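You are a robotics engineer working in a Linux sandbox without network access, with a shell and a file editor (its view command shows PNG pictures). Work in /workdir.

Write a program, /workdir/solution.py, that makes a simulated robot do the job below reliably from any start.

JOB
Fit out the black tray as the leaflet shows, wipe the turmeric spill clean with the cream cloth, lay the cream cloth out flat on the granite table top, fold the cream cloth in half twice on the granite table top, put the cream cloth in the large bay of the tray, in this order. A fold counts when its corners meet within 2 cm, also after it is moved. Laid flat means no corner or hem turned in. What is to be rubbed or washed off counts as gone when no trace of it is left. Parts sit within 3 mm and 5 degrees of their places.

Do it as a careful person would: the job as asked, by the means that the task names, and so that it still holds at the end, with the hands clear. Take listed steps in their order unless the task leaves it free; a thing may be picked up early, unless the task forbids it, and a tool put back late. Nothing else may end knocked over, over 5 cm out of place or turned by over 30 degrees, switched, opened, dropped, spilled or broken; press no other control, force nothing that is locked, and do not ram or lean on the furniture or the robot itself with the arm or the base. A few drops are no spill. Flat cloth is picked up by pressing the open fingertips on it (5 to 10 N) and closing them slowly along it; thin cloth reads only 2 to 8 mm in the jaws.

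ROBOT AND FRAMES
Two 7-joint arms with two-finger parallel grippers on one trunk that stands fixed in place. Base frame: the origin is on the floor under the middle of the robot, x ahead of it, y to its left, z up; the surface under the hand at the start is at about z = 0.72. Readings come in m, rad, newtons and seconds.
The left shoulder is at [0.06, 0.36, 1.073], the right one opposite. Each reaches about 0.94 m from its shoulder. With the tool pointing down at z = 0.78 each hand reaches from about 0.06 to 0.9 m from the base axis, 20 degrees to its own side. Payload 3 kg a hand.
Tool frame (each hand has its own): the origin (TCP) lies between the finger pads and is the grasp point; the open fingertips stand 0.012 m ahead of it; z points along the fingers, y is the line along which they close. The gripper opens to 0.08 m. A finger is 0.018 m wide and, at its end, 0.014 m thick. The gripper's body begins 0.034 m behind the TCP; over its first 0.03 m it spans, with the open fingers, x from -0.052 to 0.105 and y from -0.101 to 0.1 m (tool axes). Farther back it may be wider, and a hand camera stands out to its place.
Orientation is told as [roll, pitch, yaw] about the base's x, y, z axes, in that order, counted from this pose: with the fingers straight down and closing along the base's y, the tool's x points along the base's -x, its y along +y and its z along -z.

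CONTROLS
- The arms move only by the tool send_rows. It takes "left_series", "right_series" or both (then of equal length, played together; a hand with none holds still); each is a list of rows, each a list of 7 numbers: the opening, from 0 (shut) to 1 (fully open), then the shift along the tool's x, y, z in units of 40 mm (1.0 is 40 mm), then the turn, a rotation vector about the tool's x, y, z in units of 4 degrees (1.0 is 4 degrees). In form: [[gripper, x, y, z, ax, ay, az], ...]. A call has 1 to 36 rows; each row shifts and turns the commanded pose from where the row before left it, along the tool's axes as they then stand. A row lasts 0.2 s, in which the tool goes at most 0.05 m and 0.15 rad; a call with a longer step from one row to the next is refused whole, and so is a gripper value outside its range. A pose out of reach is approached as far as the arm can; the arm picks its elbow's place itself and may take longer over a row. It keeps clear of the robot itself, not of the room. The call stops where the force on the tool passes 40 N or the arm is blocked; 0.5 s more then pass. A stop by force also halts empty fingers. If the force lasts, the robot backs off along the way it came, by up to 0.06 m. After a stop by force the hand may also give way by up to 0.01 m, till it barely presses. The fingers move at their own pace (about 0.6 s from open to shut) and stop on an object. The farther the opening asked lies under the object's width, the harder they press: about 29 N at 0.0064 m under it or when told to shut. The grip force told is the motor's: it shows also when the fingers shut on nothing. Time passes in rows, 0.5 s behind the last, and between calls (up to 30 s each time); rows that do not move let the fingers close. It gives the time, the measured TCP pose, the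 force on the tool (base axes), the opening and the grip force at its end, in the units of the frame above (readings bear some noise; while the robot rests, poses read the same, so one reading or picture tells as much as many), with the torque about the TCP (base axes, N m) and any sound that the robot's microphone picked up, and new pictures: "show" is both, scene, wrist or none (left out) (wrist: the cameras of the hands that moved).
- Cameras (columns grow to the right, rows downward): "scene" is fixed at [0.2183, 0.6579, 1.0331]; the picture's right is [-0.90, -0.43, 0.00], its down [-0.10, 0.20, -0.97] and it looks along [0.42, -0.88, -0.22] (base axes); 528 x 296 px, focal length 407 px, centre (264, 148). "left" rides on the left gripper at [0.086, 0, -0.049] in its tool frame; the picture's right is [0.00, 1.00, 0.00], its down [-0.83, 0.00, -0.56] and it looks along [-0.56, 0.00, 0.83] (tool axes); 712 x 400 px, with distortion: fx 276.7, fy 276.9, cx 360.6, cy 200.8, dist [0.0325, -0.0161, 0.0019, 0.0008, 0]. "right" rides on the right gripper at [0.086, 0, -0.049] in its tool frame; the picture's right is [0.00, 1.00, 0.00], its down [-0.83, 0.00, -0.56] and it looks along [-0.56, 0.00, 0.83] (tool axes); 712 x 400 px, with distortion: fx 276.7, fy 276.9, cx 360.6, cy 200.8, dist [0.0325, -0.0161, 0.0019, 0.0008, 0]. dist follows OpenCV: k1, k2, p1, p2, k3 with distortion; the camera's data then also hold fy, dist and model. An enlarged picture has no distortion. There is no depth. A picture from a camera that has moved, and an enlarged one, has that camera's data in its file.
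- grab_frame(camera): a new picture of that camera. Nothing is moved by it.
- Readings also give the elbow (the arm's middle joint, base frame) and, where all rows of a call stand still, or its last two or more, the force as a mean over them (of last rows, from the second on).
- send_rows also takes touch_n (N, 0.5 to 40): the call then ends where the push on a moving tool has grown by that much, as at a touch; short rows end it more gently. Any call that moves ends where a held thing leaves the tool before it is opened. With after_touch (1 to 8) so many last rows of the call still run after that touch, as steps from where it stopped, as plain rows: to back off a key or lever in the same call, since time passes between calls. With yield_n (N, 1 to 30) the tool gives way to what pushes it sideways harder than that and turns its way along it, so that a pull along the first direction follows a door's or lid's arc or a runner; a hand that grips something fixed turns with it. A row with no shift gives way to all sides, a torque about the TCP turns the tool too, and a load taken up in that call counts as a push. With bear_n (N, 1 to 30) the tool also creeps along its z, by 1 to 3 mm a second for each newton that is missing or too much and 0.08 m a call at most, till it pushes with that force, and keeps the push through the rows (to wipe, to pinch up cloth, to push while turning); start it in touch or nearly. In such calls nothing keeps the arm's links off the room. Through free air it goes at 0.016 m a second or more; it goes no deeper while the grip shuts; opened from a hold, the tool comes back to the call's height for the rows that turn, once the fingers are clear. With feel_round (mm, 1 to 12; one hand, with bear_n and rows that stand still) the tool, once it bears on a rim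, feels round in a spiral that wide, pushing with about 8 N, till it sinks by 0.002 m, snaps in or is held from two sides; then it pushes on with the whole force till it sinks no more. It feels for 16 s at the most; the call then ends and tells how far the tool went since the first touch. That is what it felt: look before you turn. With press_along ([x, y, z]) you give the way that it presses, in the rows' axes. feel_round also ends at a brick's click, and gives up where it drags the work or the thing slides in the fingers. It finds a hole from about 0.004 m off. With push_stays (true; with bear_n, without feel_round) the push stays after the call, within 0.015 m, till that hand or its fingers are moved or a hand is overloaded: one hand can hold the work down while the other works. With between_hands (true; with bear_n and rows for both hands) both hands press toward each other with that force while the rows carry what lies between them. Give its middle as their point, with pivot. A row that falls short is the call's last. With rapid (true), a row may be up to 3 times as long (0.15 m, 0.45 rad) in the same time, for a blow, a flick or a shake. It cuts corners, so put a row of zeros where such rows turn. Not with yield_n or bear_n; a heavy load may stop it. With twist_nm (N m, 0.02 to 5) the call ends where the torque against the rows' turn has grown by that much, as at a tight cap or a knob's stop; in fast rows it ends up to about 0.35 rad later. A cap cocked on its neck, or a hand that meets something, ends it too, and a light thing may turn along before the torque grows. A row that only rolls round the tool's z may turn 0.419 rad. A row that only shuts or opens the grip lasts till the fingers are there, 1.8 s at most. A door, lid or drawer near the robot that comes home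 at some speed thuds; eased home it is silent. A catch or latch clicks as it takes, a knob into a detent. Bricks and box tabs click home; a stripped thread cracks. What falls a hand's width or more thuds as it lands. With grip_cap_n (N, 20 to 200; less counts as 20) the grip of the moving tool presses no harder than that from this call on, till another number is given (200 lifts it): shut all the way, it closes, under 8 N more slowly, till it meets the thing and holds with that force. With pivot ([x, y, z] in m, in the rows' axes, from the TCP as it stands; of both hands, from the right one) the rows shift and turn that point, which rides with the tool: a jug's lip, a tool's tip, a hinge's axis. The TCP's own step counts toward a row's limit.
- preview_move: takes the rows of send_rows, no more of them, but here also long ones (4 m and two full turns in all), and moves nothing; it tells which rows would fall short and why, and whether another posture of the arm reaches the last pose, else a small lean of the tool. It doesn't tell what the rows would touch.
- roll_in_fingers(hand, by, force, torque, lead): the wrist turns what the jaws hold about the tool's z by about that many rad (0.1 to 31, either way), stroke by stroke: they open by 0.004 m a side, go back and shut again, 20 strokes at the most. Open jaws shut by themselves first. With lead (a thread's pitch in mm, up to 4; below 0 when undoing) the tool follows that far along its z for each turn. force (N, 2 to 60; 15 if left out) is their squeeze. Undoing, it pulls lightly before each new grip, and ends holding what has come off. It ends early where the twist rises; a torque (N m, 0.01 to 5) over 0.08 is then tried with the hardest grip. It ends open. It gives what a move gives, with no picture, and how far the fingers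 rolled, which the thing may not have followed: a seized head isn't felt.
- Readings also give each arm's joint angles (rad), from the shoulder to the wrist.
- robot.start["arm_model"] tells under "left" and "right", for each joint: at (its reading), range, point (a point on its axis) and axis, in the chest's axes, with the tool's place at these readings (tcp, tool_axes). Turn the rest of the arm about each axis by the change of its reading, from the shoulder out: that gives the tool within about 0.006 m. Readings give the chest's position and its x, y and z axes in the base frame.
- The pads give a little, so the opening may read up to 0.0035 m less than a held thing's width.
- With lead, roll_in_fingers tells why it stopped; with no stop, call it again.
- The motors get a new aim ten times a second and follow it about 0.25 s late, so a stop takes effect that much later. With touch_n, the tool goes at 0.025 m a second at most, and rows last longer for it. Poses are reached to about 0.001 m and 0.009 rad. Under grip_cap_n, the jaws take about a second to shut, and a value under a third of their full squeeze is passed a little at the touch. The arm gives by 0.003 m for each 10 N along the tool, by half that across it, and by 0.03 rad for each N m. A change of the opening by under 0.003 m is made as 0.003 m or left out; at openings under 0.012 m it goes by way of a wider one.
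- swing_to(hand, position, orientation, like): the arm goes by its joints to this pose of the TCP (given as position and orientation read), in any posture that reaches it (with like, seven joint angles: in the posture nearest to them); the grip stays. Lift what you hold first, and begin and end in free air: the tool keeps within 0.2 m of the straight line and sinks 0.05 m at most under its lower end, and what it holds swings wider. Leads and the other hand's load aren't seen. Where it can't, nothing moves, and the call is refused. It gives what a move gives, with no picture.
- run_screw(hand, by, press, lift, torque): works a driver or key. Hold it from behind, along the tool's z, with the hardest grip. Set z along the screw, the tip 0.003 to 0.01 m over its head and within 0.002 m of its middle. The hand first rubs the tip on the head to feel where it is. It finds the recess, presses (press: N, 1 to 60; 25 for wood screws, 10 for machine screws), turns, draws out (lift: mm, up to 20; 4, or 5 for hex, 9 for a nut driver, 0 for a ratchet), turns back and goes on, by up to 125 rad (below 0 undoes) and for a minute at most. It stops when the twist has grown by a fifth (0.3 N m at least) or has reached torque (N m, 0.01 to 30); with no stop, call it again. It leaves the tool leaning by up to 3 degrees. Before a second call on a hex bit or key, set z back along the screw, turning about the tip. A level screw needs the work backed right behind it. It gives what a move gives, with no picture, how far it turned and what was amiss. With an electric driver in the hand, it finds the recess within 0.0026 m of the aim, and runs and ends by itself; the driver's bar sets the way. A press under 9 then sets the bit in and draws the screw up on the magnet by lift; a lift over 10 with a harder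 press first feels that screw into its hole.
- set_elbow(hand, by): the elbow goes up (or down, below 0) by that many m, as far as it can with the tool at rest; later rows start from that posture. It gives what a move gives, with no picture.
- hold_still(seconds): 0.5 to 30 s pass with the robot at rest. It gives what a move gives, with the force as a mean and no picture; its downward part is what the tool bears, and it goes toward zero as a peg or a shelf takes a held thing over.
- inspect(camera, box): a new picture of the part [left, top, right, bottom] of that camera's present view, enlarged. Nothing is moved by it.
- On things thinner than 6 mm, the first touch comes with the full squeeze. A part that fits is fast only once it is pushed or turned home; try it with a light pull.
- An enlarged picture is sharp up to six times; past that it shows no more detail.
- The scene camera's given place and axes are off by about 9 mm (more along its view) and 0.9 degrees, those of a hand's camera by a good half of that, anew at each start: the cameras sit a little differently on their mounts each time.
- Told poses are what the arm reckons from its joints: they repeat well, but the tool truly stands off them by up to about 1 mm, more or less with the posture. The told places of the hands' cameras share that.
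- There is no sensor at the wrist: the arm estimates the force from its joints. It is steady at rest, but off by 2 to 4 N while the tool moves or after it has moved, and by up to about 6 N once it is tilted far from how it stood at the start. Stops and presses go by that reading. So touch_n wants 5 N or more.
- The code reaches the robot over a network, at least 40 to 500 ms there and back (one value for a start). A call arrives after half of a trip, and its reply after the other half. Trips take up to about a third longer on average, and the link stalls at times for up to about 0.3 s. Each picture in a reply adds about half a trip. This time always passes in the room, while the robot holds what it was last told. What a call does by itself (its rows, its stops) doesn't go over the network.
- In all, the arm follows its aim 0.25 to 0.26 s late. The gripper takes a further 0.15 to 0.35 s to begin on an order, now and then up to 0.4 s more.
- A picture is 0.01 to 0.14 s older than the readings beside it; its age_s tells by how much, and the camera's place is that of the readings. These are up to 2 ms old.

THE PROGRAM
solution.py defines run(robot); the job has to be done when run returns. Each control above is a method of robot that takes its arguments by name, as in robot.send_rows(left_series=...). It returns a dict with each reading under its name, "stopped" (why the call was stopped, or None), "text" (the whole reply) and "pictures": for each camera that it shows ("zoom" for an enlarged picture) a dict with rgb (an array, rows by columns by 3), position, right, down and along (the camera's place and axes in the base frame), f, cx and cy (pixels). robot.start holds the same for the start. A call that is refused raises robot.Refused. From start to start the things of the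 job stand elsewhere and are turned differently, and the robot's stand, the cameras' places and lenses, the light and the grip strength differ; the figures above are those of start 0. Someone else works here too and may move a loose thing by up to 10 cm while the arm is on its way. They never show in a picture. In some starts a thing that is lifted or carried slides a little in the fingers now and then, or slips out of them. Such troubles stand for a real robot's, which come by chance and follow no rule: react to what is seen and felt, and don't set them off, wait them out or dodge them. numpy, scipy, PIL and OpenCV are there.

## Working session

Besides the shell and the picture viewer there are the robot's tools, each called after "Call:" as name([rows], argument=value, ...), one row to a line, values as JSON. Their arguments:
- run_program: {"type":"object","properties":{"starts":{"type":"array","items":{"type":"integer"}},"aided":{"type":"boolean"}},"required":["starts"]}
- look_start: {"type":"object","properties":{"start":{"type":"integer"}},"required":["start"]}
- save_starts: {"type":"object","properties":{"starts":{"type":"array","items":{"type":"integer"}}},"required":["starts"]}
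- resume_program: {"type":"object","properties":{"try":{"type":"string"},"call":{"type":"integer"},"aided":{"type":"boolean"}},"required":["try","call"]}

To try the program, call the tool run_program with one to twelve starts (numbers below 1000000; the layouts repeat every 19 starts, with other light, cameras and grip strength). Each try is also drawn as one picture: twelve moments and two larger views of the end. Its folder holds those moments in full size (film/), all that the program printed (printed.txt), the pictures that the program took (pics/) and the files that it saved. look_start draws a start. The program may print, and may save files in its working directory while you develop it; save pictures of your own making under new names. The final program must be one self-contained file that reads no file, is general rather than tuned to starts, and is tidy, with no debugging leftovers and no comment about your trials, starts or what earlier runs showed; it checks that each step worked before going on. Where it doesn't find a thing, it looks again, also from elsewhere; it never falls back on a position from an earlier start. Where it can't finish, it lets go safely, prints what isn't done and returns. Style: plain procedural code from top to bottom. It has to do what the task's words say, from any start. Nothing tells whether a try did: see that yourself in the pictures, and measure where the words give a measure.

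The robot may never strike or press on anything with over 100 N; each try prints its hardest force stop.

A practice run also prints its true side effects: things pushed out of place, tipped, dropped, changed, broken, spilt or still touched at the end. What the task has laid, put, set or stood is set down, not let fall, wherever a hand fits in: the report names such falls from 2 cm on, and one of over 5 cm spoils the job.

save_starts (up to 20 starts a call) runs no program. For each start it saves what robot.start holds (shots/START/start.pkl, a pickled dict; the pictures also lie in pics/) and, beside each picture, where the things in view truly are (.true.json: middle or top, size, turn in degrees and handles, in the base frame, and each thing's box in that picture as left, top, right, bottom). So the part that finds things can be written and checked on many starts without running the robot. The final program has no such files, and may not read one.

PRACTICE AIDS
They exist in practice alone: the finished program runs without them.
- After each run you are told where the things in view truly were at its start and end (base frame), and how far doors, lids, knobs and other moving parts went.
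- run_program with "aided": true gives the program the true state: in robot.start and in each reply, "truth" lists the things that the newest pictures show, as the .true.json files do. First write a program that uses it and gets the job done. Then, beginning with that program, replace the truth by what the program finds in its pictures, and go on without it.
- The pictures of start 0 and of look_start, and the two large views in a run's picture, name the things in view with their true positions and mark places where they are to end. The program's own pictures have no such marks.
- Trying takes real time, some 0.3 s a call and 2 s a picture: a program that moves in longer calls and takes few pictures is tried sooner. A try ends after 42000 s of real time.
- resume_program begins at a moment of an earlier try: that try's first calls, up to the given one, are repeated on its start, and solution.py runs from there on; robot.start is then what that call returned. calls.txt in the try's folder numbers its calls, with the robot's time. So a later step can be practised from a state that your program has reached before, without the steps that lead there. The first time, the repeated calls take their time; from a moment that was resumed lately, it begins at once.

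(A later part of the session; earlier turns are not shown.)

```bash
cd /workdir; cat src/40_see.py
```

```text
# ---------------------------------------------------------------- seeing cloth, spill and edge

SHEET = np.array([0.354, 0.279])        # the cloth, laid out
CLOTH_TOP = TABLE + 0.003
MAP = make_grid((0.58, 0.05), (0.39, 0.81), 0.0015)
CORNER_SIGNS = np.array([[1, 1], [-1, 1], [-1, -1], [1, -1]])


def warmth(rgb):
    """Cream, red and turmeric are warm; the granite, its shadows and its glare are not."""
    return rgb[..., 0] - rgb[..., 2]


def cloth_cells(view):
    """Which cells of the map a view shows as cloth, which as its red band, and which at all."""
    bare = {**view, "rgb": np.where(leaflet_shade(view, 0.004)[..., None], np.float32(1), view["rgb"])}
    rgb, seen = top_view(bare, MAP, CLOTH_TOP)
    red = coloured(rgb, "red") & seen
    rgb = blur(rgb, 0.8)
    warm = seen & (warmth(rgb) > 0.07 + 0.04 * rgb[..., 2])
    sure = morph(red | warm & (rgb[..., 2] > 1.35), cv2.MORPH_OPEN, 1)
    return warm & morph(sure, cv2.MORPH_DILATE, 5), red, seen


def largest_sheet(cells):
    """The largest patch of cloth, with its black stripes filled in."""
    patches = blobs(morph(morph(cells, cv2.MORPH_CLOSE, 10), cv2.MORPH_OPEN, 1), 2000)
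    return ndimage.binary_fill_holes(patches[0]) if patches else None


def middle_of(cells):
    points = to_world(MAP, np.argwhere(cells))
    return (points.min(0) + points.max(0)) / 2


def note_cloth(views):
    mask = largest_sheet(np.any([cloth_cells(view)[0] for view in views], axis=0))
    state["cloth"] = None if mask is None else middle_of(mask)


def look_down_on(spot, height=0.32):
    """A picture from above a spot on the table, by the hand on that side."""
    hand = "left" if spot[1] > 0.0 else "right"
    position, axes = at(spot, TABLE + height), tool(0, 0.3)
    position[0] = np.clip(position[0], 0.4, state["leaflet"][0][0] - 0.06)
    while not reachable(hand, position, axes) and position[0] > 0.4:
        position[:2] += 0.01 * unit(shoulder(hand)[:2] - position[:2])
    state["grip"][hand] = JAW
    travel({hand: (position, axes)})
    return look(hand)


def scan_cloth():
    """The cloth's outline, from as many views above it as it takes to see all of it."""
    places = [(0.55, 0.25), (0.55, -0.15), (0.5, 0.55), (0.7, 0.3), (0.55, -0.45)]
    spot, mask = state["cloth"], None
    found, red, seen = np.zeros((3, *MAP["shape"]), bool)
    for _ in range(5):
        news = cloth_cells(look_down_on(places.pop(0) if spot is None else spot))
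        found, red, seen = [old | new & ~seen for old, new in zip((found, red, seen), news)]
        mask, spot = largest_sheet(found), None
        if mask is None:
            continue
        cuts = blobs(morph(mask, cv2.MORPH_DILATE, 3) & ~seen, 4)
        if not cuts:
            break
        spot = middle_of(cuts[0])
    if mask is None:
        raise RuntimeError("the cloth was not found")
    state["cloth"] = middle_of(mask)
    return describe_cloth(mask, red)


def describe_cloth(mask, red):
    contour = max(cv2.findContours(mask.astype(np.uint8), cv2.RETR_EXTERNAL,
                                   cv2.CHAIN_APPROX_NONE)[0], key=len)
    inside, outside = (cv2.distanceTransform(cells.astype(np.uint8), cv2.DIST_L2, 5)
                       for cells in (mask, ~mask))
    return {"outline": to_world(MAP, contour[:, 0, ::-1]), "depth": (inside - outside) * MAP["step"],
            "centre": to_world(MAP, np.argwhere(mask).mean(0)),
            "red": to_world(MAP, np.argwhere(red & mask))}


def depth_in(cloth, points):
    """How far points lie inside the cloth's outline."""
    cells = to_cells(MAP, np.reshape(points, (-1, 2)))
    return ndimage.map_coordinates(cloth["depth"], cells.T, order=1, mode="nearest")


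def cloth_in_place(cloth, hand):
    """Whether a hand that hovers over the cloth still sees it where it was."""
    view = look(hand)
    found, _, seen = cloth_cells(view)
    distance = np.linalg.norm(grid_points(MAP) - view["position"][:2], axis=2)
    slant = distance / (view["position"][2] - TABLE)
    gone = ~morph(found | ~seen, cv2.MORPH_DILATE, 8) & (cloth["depth"] > 0.002 + 0.004 * slant)
    come = found & (cloth["depth"] < -0.01 - 0.025 * slant)
    log("unmoved", [int(np.sum(c & (slant < 2.2))) for c in (gone, come)])
    return np.sum((gone | come) & (slant < 2.2)) * MAP["step"] ** 2 < 0.0005


def outermost(points, way, band=0.002):
    """The middle of those points that reach farthest in a direction."""
    reach = points @ unit(way)
    return points[reach > reach.max() - band].mean(0) + 0.002 * unit(way)


def corners_of(cloth, yaw):
    """The outline's four corners, anticlockwise from the one ahead and to the left of a yaw."""
    return np.array([outermost(cloth["outline"], way) for way in CORNER_SIGNS @ spin(yaw)[:2, :2].T])


def spot_corner(hand, corner, way):
    """Where a hand's camera now shows a corner that lay about there and points that way."""
    points = to_world(MAP, np.argwhere(cloth_cells(look(hand))[0]))
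    points = points[np.linalg.norm(points - corner, axis=1) < 0.045]
    return outermost(points, way) if len(points) > 50 else corner


def fit_sheet(cloth):
    """The yaw of the open sheet that best explains an outline, and where its corners would be."""
    best, most = None, -np.inf
    for yaw in np.radians(np.arange(0, 180, 1.5)):
        axes = spin(yaw)[:2, :2]
        outline, red = cloth["outline"][::2] @ axes, cloth["red"][::66] @ axes
        for signs in CORNER_SIGNS:
            centre = signs * (np.percentile(outline * signs, 97, axis=0) - SHEET / 2)
            outside = (abs(outline - centre) - SHEET / 2).max(1)
            score = (np.exp(-(outside / 0.012) ** 2).sum() - 3 * np.sum(outside > 0.025)
                     + np.sum(abs(red[:, 1] - centre[1]) < 0.035))
            if score > most:
                best, most = (yaw, (centre + CORNER_SIGNS * SHEET / 2) @ axes.T), score
    return best


def shortfall(cloth, corner):
    """How far the outline stays back from where a corner should be, and the way out to it."""
    ways = circle(1.0, count=120)[:, :2]
    gaps = ways @ corner - (cloth["outline"] @ ways.T).max(0)
    return gaps.max(), ways[gaps.argmax()]


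def bluntness(cloth, corner):
    """How far a corner falls short of the point where the hems beside it would meet."""
    first = np.linalg.norm(cloth["outline"] - corner, axis=1).argmin()
    outline = np.roll(cloth["outline"], -first, axis=0)
    normals, levels = [], []
    for half in np.array_split(outline, 2):
        hem = half[abs(np.linalg.norm(half - corner, axis=1) - 0.06) < 0.03]
        normals.append(np.linalg.svd(hem - hem.mean(0))[2][1])
        levels.append(normals[-1] @ hem.mean(0))
    return -depth_in(cloth, np.linalg.lstsq(np.array(normals), levels, rcond=None)[0])[0]


def folded_yaw(cloth):
    """The direction from a folded cloth's open side to the red band on its first crease."""
    angle = np.radians(cv2.minAreaRect(cloth["outline"].astype(np.float32))[2])
    to_red = cloth["red"].sum(0) - len(cloth["red"]) * cloth["centre"]
    return max(angle + np.arange(4) * np.pi / 2, key=lambda yaw: direction(yaw) @ to_red)


def find_stain(view, spot, half, faintest):
    """The points of bare table round a spot that are tinted with turmeric."""
    cloth = morph(morph(cloth_cells(view)[0], cv2.MORPH_CLOSE, 10), cv2.MORPH_DILATE, 10)
    points = np.dstack([grid_points(MAP), np.full(MAP["shape"], TABLE)])
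    tray = placed(state["tray"], standing_box(TRAY_SIZE * [1, 1, 2], 0.012))
    clear = view["clear"] & ~leaflet_shade(view, 0.015) & ~silhouette(view, tray)
    rgb, seen = sample({**view, "clear": clear}, points)
    bare = morph(seen, cv2.MORPH_ERODE, 3) & ~cloth & (abs(points[..., :2] - spot) < half).all(2)
    tint = blur(warmth(rgb) / np.maximum(rgb.mean(2), 1), 1.5)
    stained = bare & (tint > np.median(tint[bare]) + faintest)
    log("stain", stained.sum(), bare.sum(), np.percentile(tint[bare], [0, 1, 50, 99, 99.9, 100]))
    return points[morph(stained, cv2.MORPH_OPEN, 1)][:, :2]


def find_table_edge():
    """The y of the table's left edge: only the table top looks the same from two places."""
    grid = make_grid((0.47, 0.62), (0.09, 0.28), 0.001)
    edge, speckles = 0.55, []
    for x, back in ((0.44, 0.1), (0.5, 0.03), (0.46, 0.05), (0.5, 0.02)):
        travel({"left": (np.array([x, edge - back, TABLE + 0.17]), tool(0, 0.3))})
        rgb, seen = top_view(look("left"), grid)
        speckles.append(np.gradient(blur(np.log(rgb.mean(2) + 0.01), 1), axis=0).clip(-0.02, 0.02) * seen)
        if len(speckles) > 1:
            a, b = speckles[-2:]
            likeness = (a * b).sum(0) / np.sqrt((a * a).sum(0) * (b * b).sum(0) + 1e-12)
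            best = np.percentile(likeness, 90)
            before, edge = edge, to_world(grid, (0, np.cumsum(likeness - 0.4 * best).argmax() + 1))[1]
            log("edge", edge, best)
            if len(speckles) > 2 and abs(edge - before) < 0.01 and best > 0.25:
                return edge
    raise RuntimeError("the table's edge was not found")
```

```bash
cd /workdir; cat src/50_cloth.py
```

```text
# ---------------------------------------------------------------- handling the cloth

STROKE = TABLE + TIP + 0.005            # TCP height at which the fingertips catch a flap


def room():
    """The x of the leaflet's front and the y of the tray's left side."""
    front = placed(state["leaflet"], [(0, side * LEAFLET_HALF, 0) for side in (1, -1)])
    return front[:, 0].min(), placed(state["tray"], standing_box(TRAY_SIZE))[:, 1].max()


def has_room(point):
    """Whether the hands can work all round a point on the table."""
    front, tray_side = room()
    return 0.42 < point[0] < front - 0.2 and tray_side + 0.2 < point[1] < 0.4


def press_margin(hand, points):
    """How well a hand can press on all of some points; below zero it cannot."""
    spans = np.linalg.norm(np.array(points) - shoulder(hand)[:2], axis=1)
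    return min(0.785 - spans.max(), 0.3 * (spans.min() - 0.33))


def best_hand(points):
    return max(HANDS, key=lambda hand: press_margin(hand, points))


def come_down(cloth, spots, height=TABLE + TIP + 0.006):
    """Lower hands to their spots (xy, axes, opening), unless the cloth has been moved."""
    for hand, (_, _, width) in spots.items():
        state["grip"][hand] = width
    if not travel({hand: (at(xy, HOVER), axes) for hand, (xy, axes, _) in spots.items()}):
        return False
    return cloth_in_place(cloth, next(iter(spots))) and follow(
        {hand: [(at(xy, height), axes)] for hand, (xy, axes, _) in spots.items()}, 0.08, settle=1)


def slide_cloth(cloth, route, width=0.06, force=8):
    """Press two fingertips on the cloth and take it along a route of (xy, turn so far)."""
    hand = best_hand([xy for xy, _ in route])
    home = shoulder(hand)[:2]
    yaw = heading(route[0][0] + route[-1][0] - 2 * home) - SIDE[hand] * np.pi / 4 - route[-1][1] / 2
    if not come_down(cloth, {hand: (route[0][0], tool(yaw), width)}):
        return False
    play({hand: [pose(hand)] * 5}, bear_n=force)
    height = pose(hand)[0][2]
    arrived = follow({hand: [(at(xy, height), tool(yaw + turn)) for xy, turn in route[1:]]},
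                     speed=0.12, bear_n=force)
    state["cloth"] = pose(hand)[0][:2] + spin(route[-1][1])[:2, :2] @ (state["cloth"] - route[0][0])
    return arrived


def shift_cloth(cloth, mark, goal, turn):
    """Slide the cloth so that a mark on it comes to a goal, or as near as one hand can."""
    start = cloth["centre"]
    if depth_in(cloth, start)[0] < 0.045:
        start = to_world(MAP, np.unravel_index(cloth["depth"].argmax(), MAP["shape"]))
    end = goal + spin(turn)[:2, :2] @ (start - mark)
    if press_margin(best_hand([start, end]), [start, end]) < 0:
        end = np.array([0.55, 0.05])
    home = shoulder(best_hand([start, end]))[:2]
    halfway = (start + end) / 2 - home
    halfway *= max(1, min(0.46 / np.linalg.norm(halfway), 1 + 0.4 * np.linalg.norm(end - start)))
    width = np.clip(2 * depth_in(cloth, start)[0] - 0.05, 0.0, 0.06)
    slide_cloth(cloth, [(start, 0), (home + halfway, turn / 2), (end, turn)], width)


def stroke_open(cloth, way, depth):
    """Sweep the fingertips outward under a turned-in corner."""
    fold = outermost(cloth["outline"], way, 0.012)
    start, end = fold - (depth + 0.005) * way, fold + 0.8 * depth * way
    hand = best_hand([start, end])
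    yaw = easy_yaw(hand, fold, heading(way))
    if come_down(cloth, {hand: (start, tool(yaw), 0.004)}, STROKE):
        move(hand, at(end, STROKE), speed=0.12)
        state["cloth"] = state["cloth"] + 0.5 * depth * way


def smooth_right_hem(cloth):
    """Pin the middle of the cloth with the left hand and stroke over the hem with the right."""
    left_hem = corners_of(cloth, 0)[:2].mean(0)
    out = unit(cloth["centre"] - left_hem)
    across = left_of(out)
    pin = left_hem + 0.14 * out
    ends = [pin + (SHEET[0] - 0.12) * out + side * across for side in (-0.14, 0.0, 0.14)]
    starts = [pin + 0.5 * (end - pin) for end in ends]
    axes = tool(heading(out) + np.pi)
    spots = {"right": (starts[0], axes, 0.004), "left": (pin, tool(heading(out)), 0.07)}
    if not come_down(cloth, spots):
        return False
    play({"left": [pose("left")] * 5}, bear_n=12, push_stays=True)
    path = []
    for start, end in zip(starts, ends):
        path += [at(start, STROKE + 0.03), at(start, STROKE - 0.001), at(start, STROKE - 0.001),
                 at(end, STROKE - 0.001), at(end, STROKE + 0.04)]
    return follow({"right": [(point, axes) for point in path[1:]]}, speed=0.12)


def bar(stations, speed=0.2, **options):
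    """Move both hands as the ends of a bar, through stations (middle, z, way, span, lean)."""
    return follow({hand: [(at(middle + SIDE[hand] * span / 2 * left_of(direction(way)), z),
                           tipped(tool(way - SIDE[hand] * np.pi / 2), direction(way), lean))
                          for middle, z, way, span, lean in stations] for hand in HANDS},
                  speed, **options)


def bar_now():
    left, right = (pose(hand)[0][:2] for hand in HANDS)
    return (left + right) / 2, heading(left - right) - np.pi / 2, np.linalg.norm(left - right)


def swing_cloth(cloth, goal, turn):
    """Slide and turn the open cloth with both hands, which leaves no ripples in it."""
    span, way = 0.22, -turn / 2
    spots = {hand: (cloth["centre"] + SIDE[hand] * span / 2 * left_of(direction(way)),
                    tool(way - SIDE[hand] * np.pi / 2), 0.04) for hand in HANDS}
    if (depth_in(cloth, [xy for xy, _, _ in spots.values()]).min() < 0.035
            or min(press_margin(hand, [spots[hand][0]]) for hand in HANDS) < 0):
        shift_cloth(cloth, cloth["centre"], goal, turn)
    elif come_down(cloth, spots):
        play({hand: [pose(hand)] * 5 for hand in HANDS}, bear_n=8)
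        bar([(cloth["centre"] + share * (goal - cloth["centre"]), pose("left")[0][2],
              way + share * turn, span, 0) for share in np.arange(1, 7) / 6], speed=0.12, bear_n=8)
        state["cloth"] = goal


def pinch_corners(cloth, left, right, ahead, width):
    """Pinch up the cloth beside two corners, so far ahead of them; both hands or none."""
    across = unit(left - right)
    spots = {hand: (corner - SIDE[hand] * 0.016 * across - ahead * left_of(across),
                    tool(heading(-SIDE[hand] * across)), width)
             for hand, corner in zip(HANDS, (left, right))}
    if not come_down(cloth, spots):
        return False
    play({hand: [pose(hand)] * 6 for hand in HANDS}, bear_n=8, grip_cap_n=200)
    for _ in range(3):
        if set_jaws(HANDS, 0.0, rows=int(max(map(opening, HANDS)) / 0.006) + 2, bear_n=8):
            break
    log("WIDTH", *map(opening, HANDS))
    if all(map(holds_cloth, HANDS)):
        follow({hand: [(pose(hand)[0] + 0.015 * UP, pose(hand)[1])] for hand in HANDS}, speed=0.06)
    log("WIDTH", *map(opening, HANDS))
    if all(map(holds_cloth, HANDS)):
        return True
    set_jaws(HANDS, width, rows=1)
    return False


def lay_down():
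    """Set down whatever the hands still hold of the cloth, drawing it out as it sinks."""
    holding = [hand for hand in HANDS if holds_cloth(hand)]
    if holding:
        x, _, z = pose(holding[0])[0]
        step = np.array([np.clip(room()[0] - 0.16 - x, 0, z - STROKE), 0, STROKE + 0.02 - z])
        follow({hand: [(pose(hand)[0] + step, pose(hand)[1])] for hand in holding}, speed=0.15)
        state["cloth"] = pose(holding[0])[0][:2] - step[:2] / 2
    set_jaws(HANDS, 0.05, rows=1)


def hang_and_drape():
    """Let the cloth hang open from both hands, then draw it out on the table."""
    middle, way, span = bar_now()
    end = np.array([min(0.685, room()[0] - 0.145), middle[1]])
    stations = [(middle + 0.05 * direction(way), TABLE + 0.16, way, span, 0)]
    for back, height, lean in ((0.225, 0.36, 0), (0.355, 0.36, 0), (0.315, 0.325, 0),
                               (0.235, 0.27, 0), (0.035, 0.06, 0.3), (0, 0.03, 0.3)):
        stations.append((end - (back, 0), TABLE + height, 0, span + 0.002, lean))
    if not (bar(stations[:3], settle=4) and bar(stations[3:])):
        lay_down()
        return
    set_jaws(HANDS, 0.04, rows=1)
    bar([(end + (0.025, 0), TABLE + 0.1, 0, span, 0.15)], speed=0.12)
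    state["cloth"] = end - (0.15, 0)


# ---------------------------------------------------------------- wiping

def plan_wipe(cloth, low, high):
    """Where to press on the cloth and how to turn it, so that it stays clear of everything
    while that point goes over a box on the table."""
    front, tray_side = room()
    points = to_world(MAP, 7 * np.argwhere(cloth["depth"][::7, ::7] > 0.55 * cloth["depth"].max()))
    options = []
    for turn in np.linspace(-1.6, 1.6, 17):
        reach = (cloth["outline"][::6] - points[:, None]) @ spin(turn)[:2, :2].T
        excess = np.c_[high[0] + reach[..., 0].max(1) - front + 0.02,
                       (0.29, tray_side + 0.02) - low - reach.min(1)]
        costs = (5 * excess.clip(0).sum(1) + np.linalg.norm(points - cloth["centre"], axis=1)
                 + 0.01 * abs(turn))
        options.append((costs.min(), points[costs.argmin()], turn))
    log("wipe plan", min(options, key=lambda option: option[0]), cloth["centre"], low, high)
    return min(options, key=lambda option: option[0])[1:]


def scrub(low, high):
    """Rub the cloth to and fro over a box on the table, then slide it off to the left."""
    xs = np.linspace(low[0], high[0], int((high[0] - low[0]) / 0.02) + 2)
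    lanes = [np.array([x, y]) for x in xs for y in (high[1], low[1], high[1])]
    aside = np.array([xs.mean() - 0.03, high[1] + 0.17])
    for _ in range(5):
        cloth = scan_cloth()
        press, turn = plan_wipe(cloth, low, high)
        points = [press] + lanes + [aside]
        if press_margin(best_hand(points), points) < min(0, press_margin(best_hand(lanes), lanes)):
            shift_cloth(cloth, press, (lanes[0] + aside) / 2, turn)
        elif slide_cloth(cloth, [(press, 0)] + [(xy, turn) for xy in points[1:]], 0.03, 15):
            return
    raise RuntimeError("the cloth could not be rubbed over the spill")


def wipe_spill():
    for spot in ((0.58, room()[1] + 0.22), (0.6, 0.25), (0.6, -0.25), (0.42, 0.0)):
        stain = find_stain(look_down_on(spot), spot, (0.2, 0.3), 0.12)
        if len(stain) > 100:
            break
    else:
        raise RuntimeError("the spill was not found")
    stain = stain[np.linalg.norm(stain - np.median(stain, axis=0), axis=1) < 0.12]
    spot, half = (stain.min(0) + stain.max(0)) / 2, np.ptp(stain, axis=0) / 2 + 0.04
    for _ in range(4):
        scrub(stain.min(0) - 0.015, stain.max(0) + 0.015)
        stain = find_stain(look_down_on(spot, 0.18), spot, half, 0.07)
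        if not len(stain):
            return
    raise RuntimeError("traces of the spill are left")


# ---------------------------------------------------------------- laying the cloth flat

def flat_hems(cloth):
    """Whether the left hem, and the whole cloth, has sides of full length and sharp corners."""
    corners = corners_of(cloth, 0)
    sides = np.linalg.norm(corners - np.roll(corners, -1, axis=0), axis=1)
    full = sides > np.tile(SHEET[::-1], 2) - 0.018
    sharp = [sides.min() > 0.15 and bluntness(cloth, corner) < 0.008 for corner in corners]
    log("flat", np.round(1000 * (sides - np.tile(SHEET[::-1], 2))), (sides > 0.15).all() and np.round([1000 * bluntness(cloth, c) for c in corners]), corners.round(3).tolist())
    return full[0] and all(sharp[:2]), all(full) and all(sharp)


def open_by_hem(cloth, yaw, ideal, strokes_left):
    """Take one step toward hanging the cloth by its best hem; tells which step it was."""
    front, tray_side = room()
    corners = corners_of(cloth, yaw)
    lacks = [shortfall(cloth, corner) for corner in ideal]
    turns = [wrap(np.pi / 2 - heading(ideal[i - 1] - ideal[i])) for i in range(4)]
    right = min(range(4), key=lambda i: max(lacks[i - 1][0], lacks[i][0], 0.02)
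                + 0.04 * (i % 2) + 0.002 * abs(turns[i]))
    hem = (ideal[right - 1] + ideal[right]) / 2
    goal = np.array([min(0.47, front - 0.375), max(0.04, tray_side + 0.24)])
    depth, way = max(lacks[right - 1], lacks[right], key=lambda lack: lack[0])
    if depth > 0.035 and strokes_left and has_room(outermost(cloth["outline"], way, 0.012)):
        stroke_open(cloth, way, min(depth + 0.01, 0.1))
        return "stroke"
    if np.abs((hem - goal) * (1, 0.5)).max() > 0.025 or abs(turns[right]) > 0.35:
        shift_cloth(cloth, hem, goal, turns[right])
    elif pinch_corners(cloth, *spread_apart(corners[right - 1], corners[right]), 0.028, 0.045):
        hang_and_drape()
        return "drape"
    return None


def spread_apart(left, right):
    """Two points, moved apart if need be so that there is room for both hands."""
    more = max(0, 0.16 - np.linalg.norm(left - right)) / 2 * unit(left - right)
    return left + more, right - more


def lay_flat():
    """Open the cloth out, its length across the robot's front; gives its outline."""
    front, tray_side = room()
    place = np.array([min(0.585, front - 0.26), max(0.1, tray_side + 0.33)])
    strokes_left, smoothings = 2, 0
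    for _ in range(24):
        cloth = scan_cloth()
        yaw, ideal = fit_sheet(cloth)
        turn = wrap(np.pi / 2 - yaw + 0.7, np.pi) - 0.7     # the hem held last goes to the right
        log("sheet", cloth["centre"], yaw, [round(shortfall(cloth, c)[0], 3) for c in ideal], smoothings)
        if smoothings >= 3 or max(shortfall(cloth, corner)[0] for corner in ideal) > 0.1:
            step = open_by_hem(cloth, yaw, ideal, strokes_left)
            strokes_left -= step == "stroke"
            if step == "drape":
                strokes_left, smoothings = 2, 0
        elif np.abs((cloth["centre"] - place) * (1, 0.6)).max() > 0.025 or abs(turn) > 0.18:
            swing_cloth(cloth, place, turn)
        else:
            left_is_flat, all_is_flat = flat_hems(cloth)
            if smoothings and all_is_flat:
                return cloth
            smoothings += smooth_right_hem(cloth) if left_is_flat or not smoothings else 3
    raise RuntimeError("the cloth would not lie flat")
```

```bash
cd /workdir; cat src/60_fold.py
```

```text
# ---------------------------------------------------------------- folding

INWARD = np.array([0.0, -1.0])          # from the table's left edge toward the tray
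CLAMP_ROLL = -1.1
STRIP = np.array([0.137, 0.354])        # the cloth folded once, across and along the red band
STACK = np.array([0.137, 0.172])        # and folded twice


def has_size(cloth, size, slack):
    """Whether a folded cloth's sides are as long as they are when its corners meet."""
    corners = corners_of(cloth, folded_yaw(cloth))
    sides = np.linalg.norm(corners - np.roll(corners, -1, axis=0), axis=1)
    log("size", np.round(1000 * (sides - np.tile(size, 2))))
    return (abs(sides - np.tile(size, 2)) < np.tile(slack, 2)).all()


def fold_once(cloth):
    """Carry the far corners over onto the near ones and stroke them down."""
    far_left, left, right, far_right = corners_of(cloth, 0)
    if not pinch_corners(cloth, far_left, far_right, -0.017, 0.04):
        return False
    span = bar_now()[2] + 0.002
    rising, falling = ((0.1, 0.053, 0), (0.3, 0.09, -0.05), (0.62, 0.097, -0.12)), ((0.52, 0.071, -0.24), (1, 0.032, -0.3))
    for arc in (rising, falling):
        if arc is falling:
            left, right = spot_corner("left", left, (-1, 1)), spot_corner("right", right, (-1, -1))
            log("near", left, right)
        start, start_way, _ = bar_now()
        hem, way = (left + right) / 2, heading(left - right) - np.pi / 2
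        end = hem + 0.037 * direction(way)
        if not bar([(start + share * (end - start), TABLE + height,
                     start_way + share * (way - start_way), span, lean)
                    for share, height, lean in arc], speed=0.12, settle=1):
            lay_down()
            return False
    set_jaws(HANDS, JAW, rows=1)
    bar([(end - 0.01 * direction(way), HOVER, way, span, -0.15)], speed=0.1)
    peek("rel1")
    state["grip"].update(left=0.0, right=0.0)
    stroke = ([(0.08, HOVER)] + [(0.08, STROKE)] * 3
              + [(-0.012, STROKE), (-0.02, STROKE + 0.01), (-0.02, HOVER)])
    bar([(hem + inside * direction(way), z, way, span + 0.006, 0) for inside, z in stroke], speed=0.08)
    state["cloth"] = hem + STRIP[0] / 2 * direction(way)
    return True


def clamp_pose(spot, width):
    """The left hand at the table's edge, its upper finger just over the table top."""
    position, axes = tips_at(at(spot, CLOTH_TOP), tipped(tool(), INWARD, CLAMP_ROLL))
    return position - width * (axes[:, 1] / 2 + 0.55 * UP), axes, width


def clamp_spot(edge):
    """Where along the edge the left hand can come in from outside."""
    for x in np.arange(0.52, 0.38, -0.01):
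        position, axes, _ = clamp_pose((x, edge + 0.085), JAW)
        if reachable("left", position, axes):
            break
    return np.array([x, edge + 0.005])


def clamp_overhang(cloth, spot, width):
    """Take all layers of the cloth where it sticks out over the table's edge."""
    position, axes, state["grip"]["left"] = clamp_pose(spot, width)
    outside = position - at(0.055 * INWARD, 0)
    way_in = [(at(outside, TABLE + 0.1), axes), (outside, axes), (position, axes)]
    if not (travel({"left": way_in[0]}) and cloth_in_place(cloth, "left")):
        return False
    if follow({"left": way_in[1:2]}) and follow({"left": way_in[2:]}, speed=0.08, settle=1):
        play({"left": [clamp_pose(spot, width * max(0, 1 - row / 7)) for row in range(1, 11)]})
        log("WIDTH", opening("left"))
        if holds_cloth("left"):
            return True
    state["grip"]["left"] = width
    follow({"left": way_in[::-1]}, speed=0.08)
    return False


def withdraw(hand, width):
    """Open the jaws a little and draw them off the cloth backward."""
    set_jaws([hand], width, rows=2)
    position, axes = pose(hand)
    move(hand, position - 0.04 * axes[:, 2], speed=0.08)


def fold_again(spot):
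    """Slide one end of the strip over the table's edge, take it there and lay it on the other."""
    inset, length = 0.063, None
    for _ in range(8):
        cloth = scan_cloth()
        if length is None and not has_size(cloth, STRIP, (0.022, 0.03)):
            return False
        _, outer, inner, _ = corners_of(cloth, folded_yaw(cloth))
        length = length or np.linalg.norm(outer - inner)
        goal = spot + (-inset, 0.017 - length)
        turn = wrap(np.pi / 2 - heading(outer - inner))
        log("strip", inner - goal, turn, length)
        if np.abs(inner - goal).max() > 0.005 or abs(turn) > 0.035:
            shift_cloth(cloth, inner, goal, turn)
        elif clamp_overhang(cloth, start := np.array([outer[0] + inset, spot[1]]), 0.06):
            break
    else:
        return False
    end = inner + (inset, 0.032)
    arc = [tips_at(at(start + share * (end - start), TABLE + height), tipped(tool(), INWARD, roll))
           for share, height, roll in ((0.01, 0.022, -0.9), (0.06, 0.045, -0.5), (0.16, 0.062, 0),
                                       (0.32, 0.07, 0.45), (0.55, 0.07, 0.7), (0.85, 0.055, 0.7),
                                       (1, 0.031, 0.6))]
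    follow({"left": arc}, speed=0.1)
    withdraw("left", 0.025)
    state["cloth"] = inner + STACK / 2
    return has_size(scan_cloth(), STACK, (0.028, 0.028))


# ---------------------------------------------------------------- stowing

GIVE_LEAN, TAKE_LEAN = -0.75, -0.35     # the hands lean apart as one gives the cloth to the other
GIVE_OFFSET, TAKE_OFFSET = 0.04, 0.014  # and hold the last crease so far from its middle


def lift_stack(spot):
    """Take the folded cloth by its last crease at the table's edge and let it hang."""
    for _ in range(8):
        cloth = scan_cloth()
        yaw = folded_yaw(cloth)
        mark = cloth["centre"] + spin(yaw)[:2, :2] @ (-GIVE_OFFSET, STACK[1] / 2)
        goal, turn = spot + (0, 0.02), wrap(GIVE_LEAN - yaw)
        log("stack", mark - goal, turn)
        if np.abs((mark - goal) * (0.4, 1)).max() > 0.004 or abs(turn) > 0.08:
            shift_cloth(cloth, mark, goal, turn)
        elif clamp_overhang(cloth, start := np.array([mark[0], spot[1]]), 0.07):
            break
    else:
        return False
    turned = spin(GIVE_LEAN)
    return follow({"left": [tips_at(at(start, TABLE) + turned @ (0, -inward, height),
                                    turned @ tipped(tool(0, GIVE_LEAN), INWARD, roll))
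                            for inward, height, roll in ((0.002, 0.025, -0.9), (0.02, 0.07, -0.3),
                                                         (0.075, 0.15, 0), (0.145, 0.21, 0))]},
                  speed=0.1)


def hand_over():
    """The right hand takes the hanging cloth beside the left one."""
    give = np.array([0.5, 0.0, TABLE + 0.22]), tool(-np.pi / 2, GIVE_LEAN)
    take = give[0] - (0, GIVE_OFFSET + TAKE_OFFSET, 0), tool(np.pi / 2, TAKE_LEAN)
    state["grip"]["right"] = JAW
    state["cloth"] = give[0][:2]
    if not (follow({"left": [give], "right": [(take[0] + (0, -0.06, 0.05), take[1])]}, 0.15, settle=2)
            and follow({"right": [take]}, speed=0.08, settle=1)):
        return False
    set_jaws(["right"], 0.0, rows=6)
    log("WIDTH", opening("right"))
    if not holds_cloth("right"):
        return False
    set_jaws(["left"], JAW, rows=2)
    move("left", give[0] + (0, 0.06, 0.05), speed=0.08)
    park("left")
    return holds_cloth("right")


def lay_in_bay():
    """Draw the hanging cloth in over the tray's side and lower it into the large bay."""
    tray = state["tray"]
    path = [tips_at(placed(tray, at(LARGE_BAY[:2] + (-TAKE_OFFSET, y), height)),
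                    tray[1] @ tipped(tool(0, TAKE_LEAN), INWARD, roll))
            for y, height, roll in ((0.21, 0.205, 0), (0.14, 0.16, 0), (0.03, 0.085, 0.1),
                                    (-0.052, 0.045, 0.3), (-0.061, 0.035, 0.3))]
    follow({"right": path}, speed=0.1, settle=1)
    state["cloth"] = pose("right")[0][:2] + (0, 0.06)
    withdraw("right", 0.028)


def stow(spot):
    """Bring the folded cloth into the large bay and see that it lies there, still folded."""
    state["grip"]["right"] = JAW
    locate_tray((0.0, 0.0, 0.24), 0.3)
    if not (lift_stack(spot) and hand_over()):
        lay_down()
        return False
    lay_in_bay()
    cloth = scan_cloth()
    outline = within(state["tray"], np.insert(cloth["outline"], 2, TABLE, axis=1)) - LARGE_BAY
    log("bay", outline.min(0), outline.max(0))
    return has_size(cloth, STACK, (0.025, 0.025)) and (abs(outline[:, :2]) < BAY_SIZE / 2 + 0.004).all()
```

```bash
cd /workdir; cat src/30_parts.py
```

```text
# ---------------------------------------------------------------- looking round

def rest_pose(hand):
    return np.array([0.38, 0.44 * SIDE[hand], TABLE + 0.27]), tool()


def park(*hands):
    away = [hand for hand in hands if np.linalg.norm(pose(hand)[0] - rest_pose(hand)[0]) > 0.02]
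    for hand in away:
        rise(hand, TRAVEL)
    if away:
        follow({hand: [rest_pose(hand)] for hand in away})


def travel(goals):
    """Lift the hands off the cloth, take some of them to new poses and park the other."""
    low = {hand: [(at(pose(hand)[0], HOVER), pose(hand)[1])]
           for hand in HANDS if pose(hand)[0][2] < HOVER - 0.01}
    if low:
        follow(low, speed=0.12)
    goals = {hand: goals.get(hand, rest_pose(hand)) for hand in HANDS}
    return follow({hand: [goal] for hand, goal in goals.items()}, speed=0.24, settle=1)


def look_from(hand, position, axes):
    """Bring a hand's camera somewhere, keeping high on the way, and take a picture."""
    rise(hand, min(position[2], TRAVEL))
    move(hand, position, axes, settle=1)
    return look(hand)


def survey():
    """Views over the whole table, taken one by one for as long as more are asked for."""
    for hand, x, y, lean in (("right", 0.46, -0.2, -0.15), ("left", 0.46, 0.2, -0.15),
                             ("right", 0.5, -0.05, 0.4), ("right", 0.6, -0.35, 0.2),
                             ("left", 0.55, 0.3, 0.4)):
        park(OTHER[hand])
        yield look_from(hand, (x, y, TABLE + 0.32), tool(0, lean))


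def calibrate():
    """Learn how each hand camera sits from views of the granite, and find the leaflet."""
    stations = (((0.60, 0.20, 0.28), 0.0, 0.45), ((0.58, 0.36, 0.18), 1.5, 0.0),
                ((0.42, 0.19, 0.18), 2.7, 0.0), ((0.36, 0.36, 0.18), 0.5, 0.0),
                ((0.46, 0.20, 0.32), 0.0, -0.15))
    pictures = {hand: [] for hand in HANDS}
    for (x, y, height), inward, lean in stations:
        follow({hand: [(np.array([x, y * SIDE[hand], TABLE + height]),
                        tool(-inward * SIDE[hand], lean))] for hand in HANDS},
               settle=2, show="wrist")
        for hand in HANDS:
            pictures[hand].insert(0, state["reading"]["pictures"][hand])
    views = []
    for hand in HANDS:
        state["mount"][hand], state["grey"][hand] = fit_mount(pictures[hand], (0.5, 0.22 * SIDE[hand]))
        log("mount", state["mount"][hand], state["grey"][hand])
        views.append(hand_view(hand, pictures[hand][0]))
    more = survey()
    while (leaflet := find_leaflet(views)) is None:
        views.append(next(more, None))
        if views[-1] is None:
            raise RuntimeError("the leaflet was not found")
    state["leaflet"] = leaflet
    log("leaflet", leaflet[0])
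    for view in views:
        note_things(view)
    note_cloth(views)


def note_things(view):
    """Remember where a view shows the parts that are still loose, and an unknown tray."""
    state["tray"] = state["tray"] or find_tray(view)
    for name in set(PARTS) - state["seated"]:
        seat = state["tray"] and seat_of(name)
        frame = seat and find_part(view, name, seat[0][2])
        if frame is None or np.linalg.norm(frame[0] - seat[0]) > 0.03:
            frame = find_part(view, name)
        state["parts"][name] = frame or state["parts"].get(name)


def locate_tray(lookout=(0.135, 0.005, 0.12), lean=0.0):
    """Measure the tray from a place above it, after a search if it is not there; gives the view."""
    views = survey()
    park("left")
    while True:
        tray = state["tray"]
        if tray is not None:
            over = placed(tray, lookout)
            yaw = easy_yaw("right", over, heading(tray[1][:, 0]))
            view = look_from("right", over, tool(yaw, lean))
            rim = fit_rim(view, tray)
            if rim is not None:
                frames = [frame for frame in (refine_tray(view, rim), tray, rim) if frame]
                state["tray"] = next(frame for frame in frames if
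                                     abs(placed(frame, PINS) - placed(rim, PINS)).max() < 0.002)
                return view
            state["tray"] = None
        view = next(views, None)
        if view is None:
            raise RuntimeError("the tray was not found")
        note_things(view)


def locate_part(name):
    """Where a part was last seen; it is searched for if that is not known."""
    views = survey()
    while state["parts"].get(name) is None:
        view = next(views, None)
        if view is None:
            raise RuntimeError(f"the {name} was not found standing upright")
        note_things(view)
    return state["parts"][name]


# ---------------------------------------------------------------- fitting out the tray

def hand_outline(width):
    """Points on the outside of a hand with its jaws so far apart, in tool axes."""
    fingers = [(x, side * (width / 2 + y), z) for x in (-0.009, 0, 0.009) for side in (1, -1)
               for y, z in ((0, TIP), (0.014, TIP), (0.016, -0.01), (0.027, -0.028))]
    body = [(x, y, -0.035) for x in (-0.03, 0.03) for y in np.linspace(-0.101, 0.101, 9)]
    camera = [(0.105, y, -0.035) for y in (-0.025, 0.025)]
    return np.array(fingers + body + camera)


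def plan_grasp(name, frame):
    """The plainest grasp that is in reach and clear of the part's neighbours."""
    size, depth = PARTS[name]["size"], PARTS[name]["depth"]
    top = placed(frame, size[2] * UP)
    yaws = heading(frame[1][:, 0]) + np.arange(0, 2 * np.pi, np.pi / (12 if name == "tub" else 1))
    options = []
    for lean, roll in ((0, 0), (0.25, 0), (-0.25, 0), (0.5, 0), (-0.5, 0),
                       (0, 0.15), (0, -0.15), (0, 0.3), (0, -0.3)):
        for hand in HANDS:
            for yaw in yaws:
                axes = tool(yaw, lean) @ Rotation.from_euler("x", roll).as_matrix()
                direct = hand == "right" and lean == roll == 0
                sunk = depth if direct else min(0.014 + 0.02 * abs(roll), size[2] - 0.045 * abs(roll))
                position = top + (TIP - sunk) * UP
                if not all(reachable(hand, position + lift * UP, axes) for lift in (0, 0.07)):
                    continue
                for width in (size[1] + 0.018, size[1] + 0.008):
                    points = placed((position, axes), hand_outline(width))
                    gap = min([leaflet_gap(points).min()]
                              + [box_gap(other, PARTS[n]["size"], points).min()
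                                 for n, other in state["parts"].items() if n != name and other])
                    cost = (2 * (not direct) + 2 * abs(lean) + 8 * abs(roll) - 10 * width
                            + 0.2 * abs(wrist_twist(hand, position, yaw))
                            + 2000 * max(0, 0.004 - gap))
                    options.append({"cost": cost, "hand": hand, "position": position, "axes": axes,
                                    "width": width, "direct": direct, "roll": roll, "gap": gap})
    best = min(options, key=lambda option: option["cost"], default=None)
    if best is None or best["gap"] < -0.008:
        raise RuntimeError(f"the {name} lies where no hand can take it")
    return best


def pick_part(name):
    """Take hold of a part. Gives the grasp, or None where the part was not as expected."""
    frame = locate_part(name)
    for _ in range(4):
        grasp = plan_grasp(name, frame)
        hand = grasp["hand"]
        log("grasp", name, {k: v for k, v in grasp.items() if k != "axes"}, tool_yaw(grasp["axes"]))
        park(OTHER[hand])
        state["grip"][hand] = JAW
        over = grasp["position"] + 0.06 * UP
        if np.linalg.norm(pose(hand)[0] - over) > 0.05:
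            rise(hand, TRAVEL)
            move(hand, at(over, TRAVEL), grasp["axes"])
        view = look_from(hand, over, grasp["axes"])
        state["parts"][name] = None
        note_things(view)
        before, frame = frame, state["parts"][name]
        if frame is None:
            return None
        turn = 0 if name == "tub" else wrap(heading(frame[1][:, 0]) - heading(before[1][:, 0]), np.pi)
        if np.linalg.norm(frame[0] - before[0]) < 0.012 and abs(turn) < 0.15:
            break
    else:
        return None
    position, axes = grasp["position"] + frame[0] - before[0], spin(turn) @ grasp["axes"]
    state["grip"][hand] = grasp["width"]
    move(hand, position + 0.028 * UP, axes, settle=1)
    move(hand, position, axes, speed=0.03, touch_n=10)
    landed = pose(hand)[0][2] < position[2] + 0.004
    if landed:
        set_jaws([hand], 0.0, rows=1, grip_cap_n=25)
        state["reading"] = state["robot"].hold_still(seconds=0.5)
    state["parts"][name] = None
    if not (landed and holds_part(hand, name)):
        let_go(hand)
        return None
    position, axes = pose(hand)
    upright = axes.T @ spin(tool_yaw(axes))
    upright = Rotation.from_euler("x", grasp["roll"]).as_matrix() @ upright
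    top = within((position, axes), placed(frame, PARTS[name]["size"][2] * UP)) * [1, 0, 1]
    return {**grasp, "held": (top - upright[:, 2] * PARTS[name]["size"][2], upright)}


def holds_part(hand, name):
    return -0.014 < opening(hand) - PARTS[name]["size"][1] < 0.005


def let_go(hand, width=JAW):
    set_jaws([hand], width, rows=1)
    move(hand, pose(hand)[0] + 0.03 * UP, speed=0.06)


def measure_hold(hand, name, held, view):
    """How a part sits in the fingers now, as a frame in tool axes; None if it is not there."""
    hand_frame = pose(hand)
    frame = placed(hand_frame, held[0]), hand_frame[1] @ held[1]
    near = silhouette(view, placed(frame, standing_box(PARTS[name]["size"])))
    patches = [patch for patch in part_patches(view, name) if near[patch].mean() > 0.5]
    if not patches or not holds_part(hand, name):
        return None
    freedom = (0.006, 0.001, 0.004, 0.005, 0.08, 1e-4 if name == "tub" else 0.01)
    for _ in range(2):
        frame, error, cut = fit_outline(view, np.any(patches, axis=0), name, frame, freedom)
    now = within(hand_frame, frame[0]), hand_frame[1].T @ frame[1]
    log("hold", name, held[0], now[0], Rotation.from_matrix(held[1].T @ now[1]).as_rotvec(), error, cut)
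    return now if error < 0.0015 else held


def hand_pose_for(frame, held):
    """The pose of the hand that brings a held part to a frame."""
    axes = frame[1] @ held[1].T
    return frame[0] - axes @ held[0], axes


def carry(hand, name, held, goal):
    """Carry a part low over the table and round the leaflet, to just above a frame."""
    position, axes = pose(hand)
    start = placed((position, axes), held[0])
    lane = min(start[0], goal[0][0], state["leaflet"][0][0] - 0.11)
    route = np.array([start, (lane, start[1], 0), (lane, goal[0][1], 0), goal[0]])
    height = TABLE + 0.044
    tub = state["parts"].get("tub")
    if name != "tub":
        way = np.concatenate([np.linspace(a, b, 20) for a, b in zip(route, route[1:])])
        if tub is None or np.linalg.norm((way - tub[0])[:, :2], axis=1).min() < 0.095:
            height = TABLE + 0.06
    turns = [axes @ held[1]] * 2 + [goal[1]] * 2
    poses = [hand_pose_for((at(point, height), turn), held) for point, turn in zip(route, turns)]
    move(hand, *poses[0], speed=0.08)
    return holds_part(hand, name) and follow({hand: poses[1:]}, speed=0.15, settle=1)


def lower_part(hand, held, goal, clearance):
    """Lower a held part onto a frame till it touches; gives the height at which it stands."""
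    position, axes = hand_pose_for(goal, held)
    for _ in range(2):
        move(hand, position + clearance * UP, axes, speed=0.08, settle=2)
    move(hand, position - 0.002 * UP, axes, speed=0.01, touch_n=7)
    return pose(hand)[0][2] - position[2]


def free_spot():
    """A frame on bare granite where both hands reach well."""
    grid = make_grid((0.5, 0.0), (0.22, 0.25), 0.004)
    points = np.dstack([grid_points(grid), np.full(grid["shape"], TABLE)])
    free = state["bare"].copy()
    for name, frame in state["parts"].items():
        if frame is not None:
            free &= box_gap(frame, PARTS[name]["size"], points) > 0.005
    room = ndimage.distance_transform_edt(np.pad(free, 1))[1:-1, 1:-1] * grid["step"]
    cost = np.linalg.norm(points[..., :2] - (0.55, 0.0), axis=2) + 10 * np.maximum(0, 0.085 - room)
    return frame_on_table(points.reshape(-1, 3)[cost.argmin()], 0.0)


def map_bare_granite():
    grid = make_grid((0.5, 0.0), (0.22, 0.25), 0.004)
    park("left")
    rgb, seen = top_view(look_from("right", (0.36, 0.0, TABLE + 0.32), tool(0, 0.1)), grid)
    _, saturation, value = hsv_of(rgb)
    state["bare"] = seen & ~morph((saturation > 0.1) | (value < 0.6), cv2.MORPH_OPEN, 1)


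def seat_of(name):
    return placed(state["tray"], PARTS[name]["seat"]), state["tray"][1] @ spin(np.pi / 2)


def part_is_seated(name, view):
    seat = seat_of(name)
    frame = find_part(view, name, seat[0][2])
    if frame is None:
        return False
    turn = 0 if name == "tub" else wrap(heading(frame[1][:, 0]) - heading(seat[1][:, 0]), np.pi)
    log("seated", name, frame[0] - seat[0], np.degrees(turn))
    return np.linalg.norm(frame[0] - seat[0]) < PARTS[name]["play"] and abs(turn) < np.radians(3.5)


def seat_part(name, held):
    """Bring the part in the right hand to its seat and let go of it there."""
    for last in (False, True):
        seat = seat_of(name)
        if abs(wrist_twist("right", seat[0], heading(seat[1][:, 0]))) > np.pi / 2:
            seat = seat[0], seat[1] @ spin(np.pi)
        carry("right", name, held, seat)
        view = look("right")
        held = measure_hold("right", name, held, view)
        if held is None:
            let_go("right")
            return False
        if last or tray_in_place(view):
            break
        locate_tray()
    standing = lower_part("right", held, seat, 0.006 if name == "scourer" else 0.016)
    log("standing", standing)
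    if standing > 0.004 and name != "scourer":
        standing -= pose("right")[0][2]
        play({"right": [pose("right")] * 4}, bear_n=15, feel_round=4)
        standing += pose("right")[0][2]
    let_go("right", PARTS[name]["size"][1] + (0.003 if name == "rack" else 0.008))
    state["grip"]["right"] = JAW
    view = look_from("right", placed(seat, (PARTS[name]["size"][2] + 0.07) * UP),
                     tool(tool_yaw(pose("right")[1])))
    return standing < 0.005 and (tray_in_place(view) and part_is_seated(name, view)
                                 or part_is_seated(name, locate_tray()))


def relay_part(name, grasp):
    """Set a part down where the right hand can take it squarely."""
    hand, spot = grasp["hand"], free_spot()
    if carry(hand, name, grasp["held"], spot):
        lower_part(hand, grasp["held"], spot, 0.012)
        state["parts"][name] = spot
    let_go(hand)


def fit_out_tray():
    locate_tray()
    for name in PARTS:
        for _ in range(8):
            if not plan_grasp(name, locate_part(name))["direct"]:
                map_bare_granite()
            grasp = pick_part(name)
            if grasp is None:
                continue
            if not grasp["direct"]:
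                relay_part(name, grasp)
            elif seat_part(name, grasp["held"]):
                state["seated"].add(name)
                state["parts"][name] = seat_of(name)
                break
        else:
            raise RuntimeError(f"the {name} would not sit in its place")
```

```bash
cd /workdir; cat dev/h.py dev/tail.py dev/some.py dev/resume.py dev/sub.py
```

```text
import sys,glob,pickle; sys.path.insert(0,'dev')
from mont import mont
from load import *
for f in sorted(glob.glob('src/*.py')): exec(compile(open(f).read(),f,'exec'))
np.set_printoptions(precision=4,suppress=True,linewidth=200)
log=print
CAL=pickle.load(open('dev/cal004.pkl','rb'))
def getview(C,cal,k,h='right'):
    v=make_view(C[k][2]['pictures'][h],*cal[h])
    j=k
    while 'time' not in C[j][2]: j-=1
    state['reading']=C[j][2]
    v['clear']=~finger_shade(v,h)
    return v
def show(rgb,g=80): return np.ascontiguousarray(np.clip(rgb*g,0,255).astype(np.uint8)[::-1,::-1,::-1])
def rawview(C,k,h):
    p=C[k][2]['pictures'][h]; v=make_view(p,np.zeros(6),1.0)
    rgb,seen=top_view(v,make_grid((0.55,0.1),(0.25,0.4),0.004)); c=rgb[seen]; s=c.sum(1); m=np.percentile(s,35); g=np.median(c[abs(s/m-1)<0.2],0)
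    return getview(C,{h:(np.zeros(6),g)},k,h)
def tagged(run,tag):
    L=open(f'runs/{run}/log.txt').read().split('\n')
    return [int(L[i-1].split()[0][1:]) for i,l in enumerate(L) if l.startswith('TRUTH '+tag+' ')]
# tail.py RUNS n cols W [crop]: the last n hand pictures of resumed runs
import sys,glob,cv2,os; sys.path.insert(0,'dev')
from mont import mont
a=sys.argv; ims=[];L=[]
for r in a[1].split(','):
  fs=sorted(glob.glob(f'runs/{r}_*/pics/*_left*.png')+glob.glob(f'runs/{r}_*/pics/*_right*.png'),key=lambda f:int(os.path.basename(f).split('_')[0]))
  for f in fs[-int(a[2]):]:
    im=cv2.imread(f)[::-1,::-1]
    x0,y0,x1,y1=map(int,a[5:9]) if len(a)>5 else (150,0,560,300); im=im[y0:y1,x0:x1]
    W=int(a[4]); ims.append(cv2.resize(im,(W,W*im.shape[0]//im.shape[1]),interpolation=cv2.INTER_AREA)); L.append(r+' '+os.path.basename(f)[:5])
mont(ims,int(a[3]),'view/a.png',1,L)
# some.py RUN starts cam idx cols W [crop]
import sys,glob,cv2,os; sys.path.insert(0,'dev')
from mont import mont
a=sys.argv; ims=[];L=[]
for s in a[2].split(','):
    d=f'runs/{a[1]}_start{s}'
    fs=sorted(glob.glob(f'{d}/pics/*_{a[3]}*.png'),key=lambda f:int(os.path.basename(f).split('_')[0]))
    for i in a[4].split(','):
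        if not -len(fs)<=int(i)<len(fs): continue
        im=cv2.imread(fs[int(i)])
        if a[3][0]!='s': im=im[::-1,::-1]
        if len(a)>7: x0,y0,x1,y1=map(int,a[7:11]); im=im[y0:y1,x0:x1]
        W=int(a[6]); ims.append(cv2.resize(im,(W,W*im.shape[0]//im.shape[1]),interpolation=cv2.INTER_AREA)); L.append(s+':'+i)
mont(ims,int(a[5]),'view/a.png',1,L)
# resume.py STATE.pkl 'code' : development build that starts from a dumped state
import sys,pickle,base64,subprocess
b=base64.b64encode(open(sys.argv[1],'rb').read()).decode()
open('/tmp/res.py','w').write('''

def run(robot):
    import base64,pickle
    begin(robot); state.update(pickle.loads(base64.b64decode("%s")))
    if 'time' not in robot.start: state['reading']=robot.hold_still(seconds=0.5)
    for h in HANDS: state['grip'][h]=0.0 if state['reading'][h+'_finger_force']>5 else opening(h)
'''%b+''.join('    '+l+'\n' for l in sys.argv[2].split('\n')))
subprocess.run(['dev/build.sh','/tmp/res.py'])
def sub(path,old,new):
    s=open(path).read()
    assert s.count(old)==1,(path,s.count(old),old[:60])
    open(path,'w').write(s.replace(old,new))
def redef(path,name,new):
    "replace a top-level function"
    import re
    s=open(path).read()
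    m=re.search(r'^def %s\(.*?(?=^\S(?<!\)))'%name,s+'\nX',re.S|re.M)
    a=m.start(); m2=re.compile(r'\n\n\n(?=\S)|\n*\Z').search(s,a); 
    end=m2.start()
    new=new.strip('\n')
    s=s[:a]+new+s[end:] if new else s[:a]+s[m2.end():]
    open(path,'w').write(s.rstrip('\n')+'\n')
```

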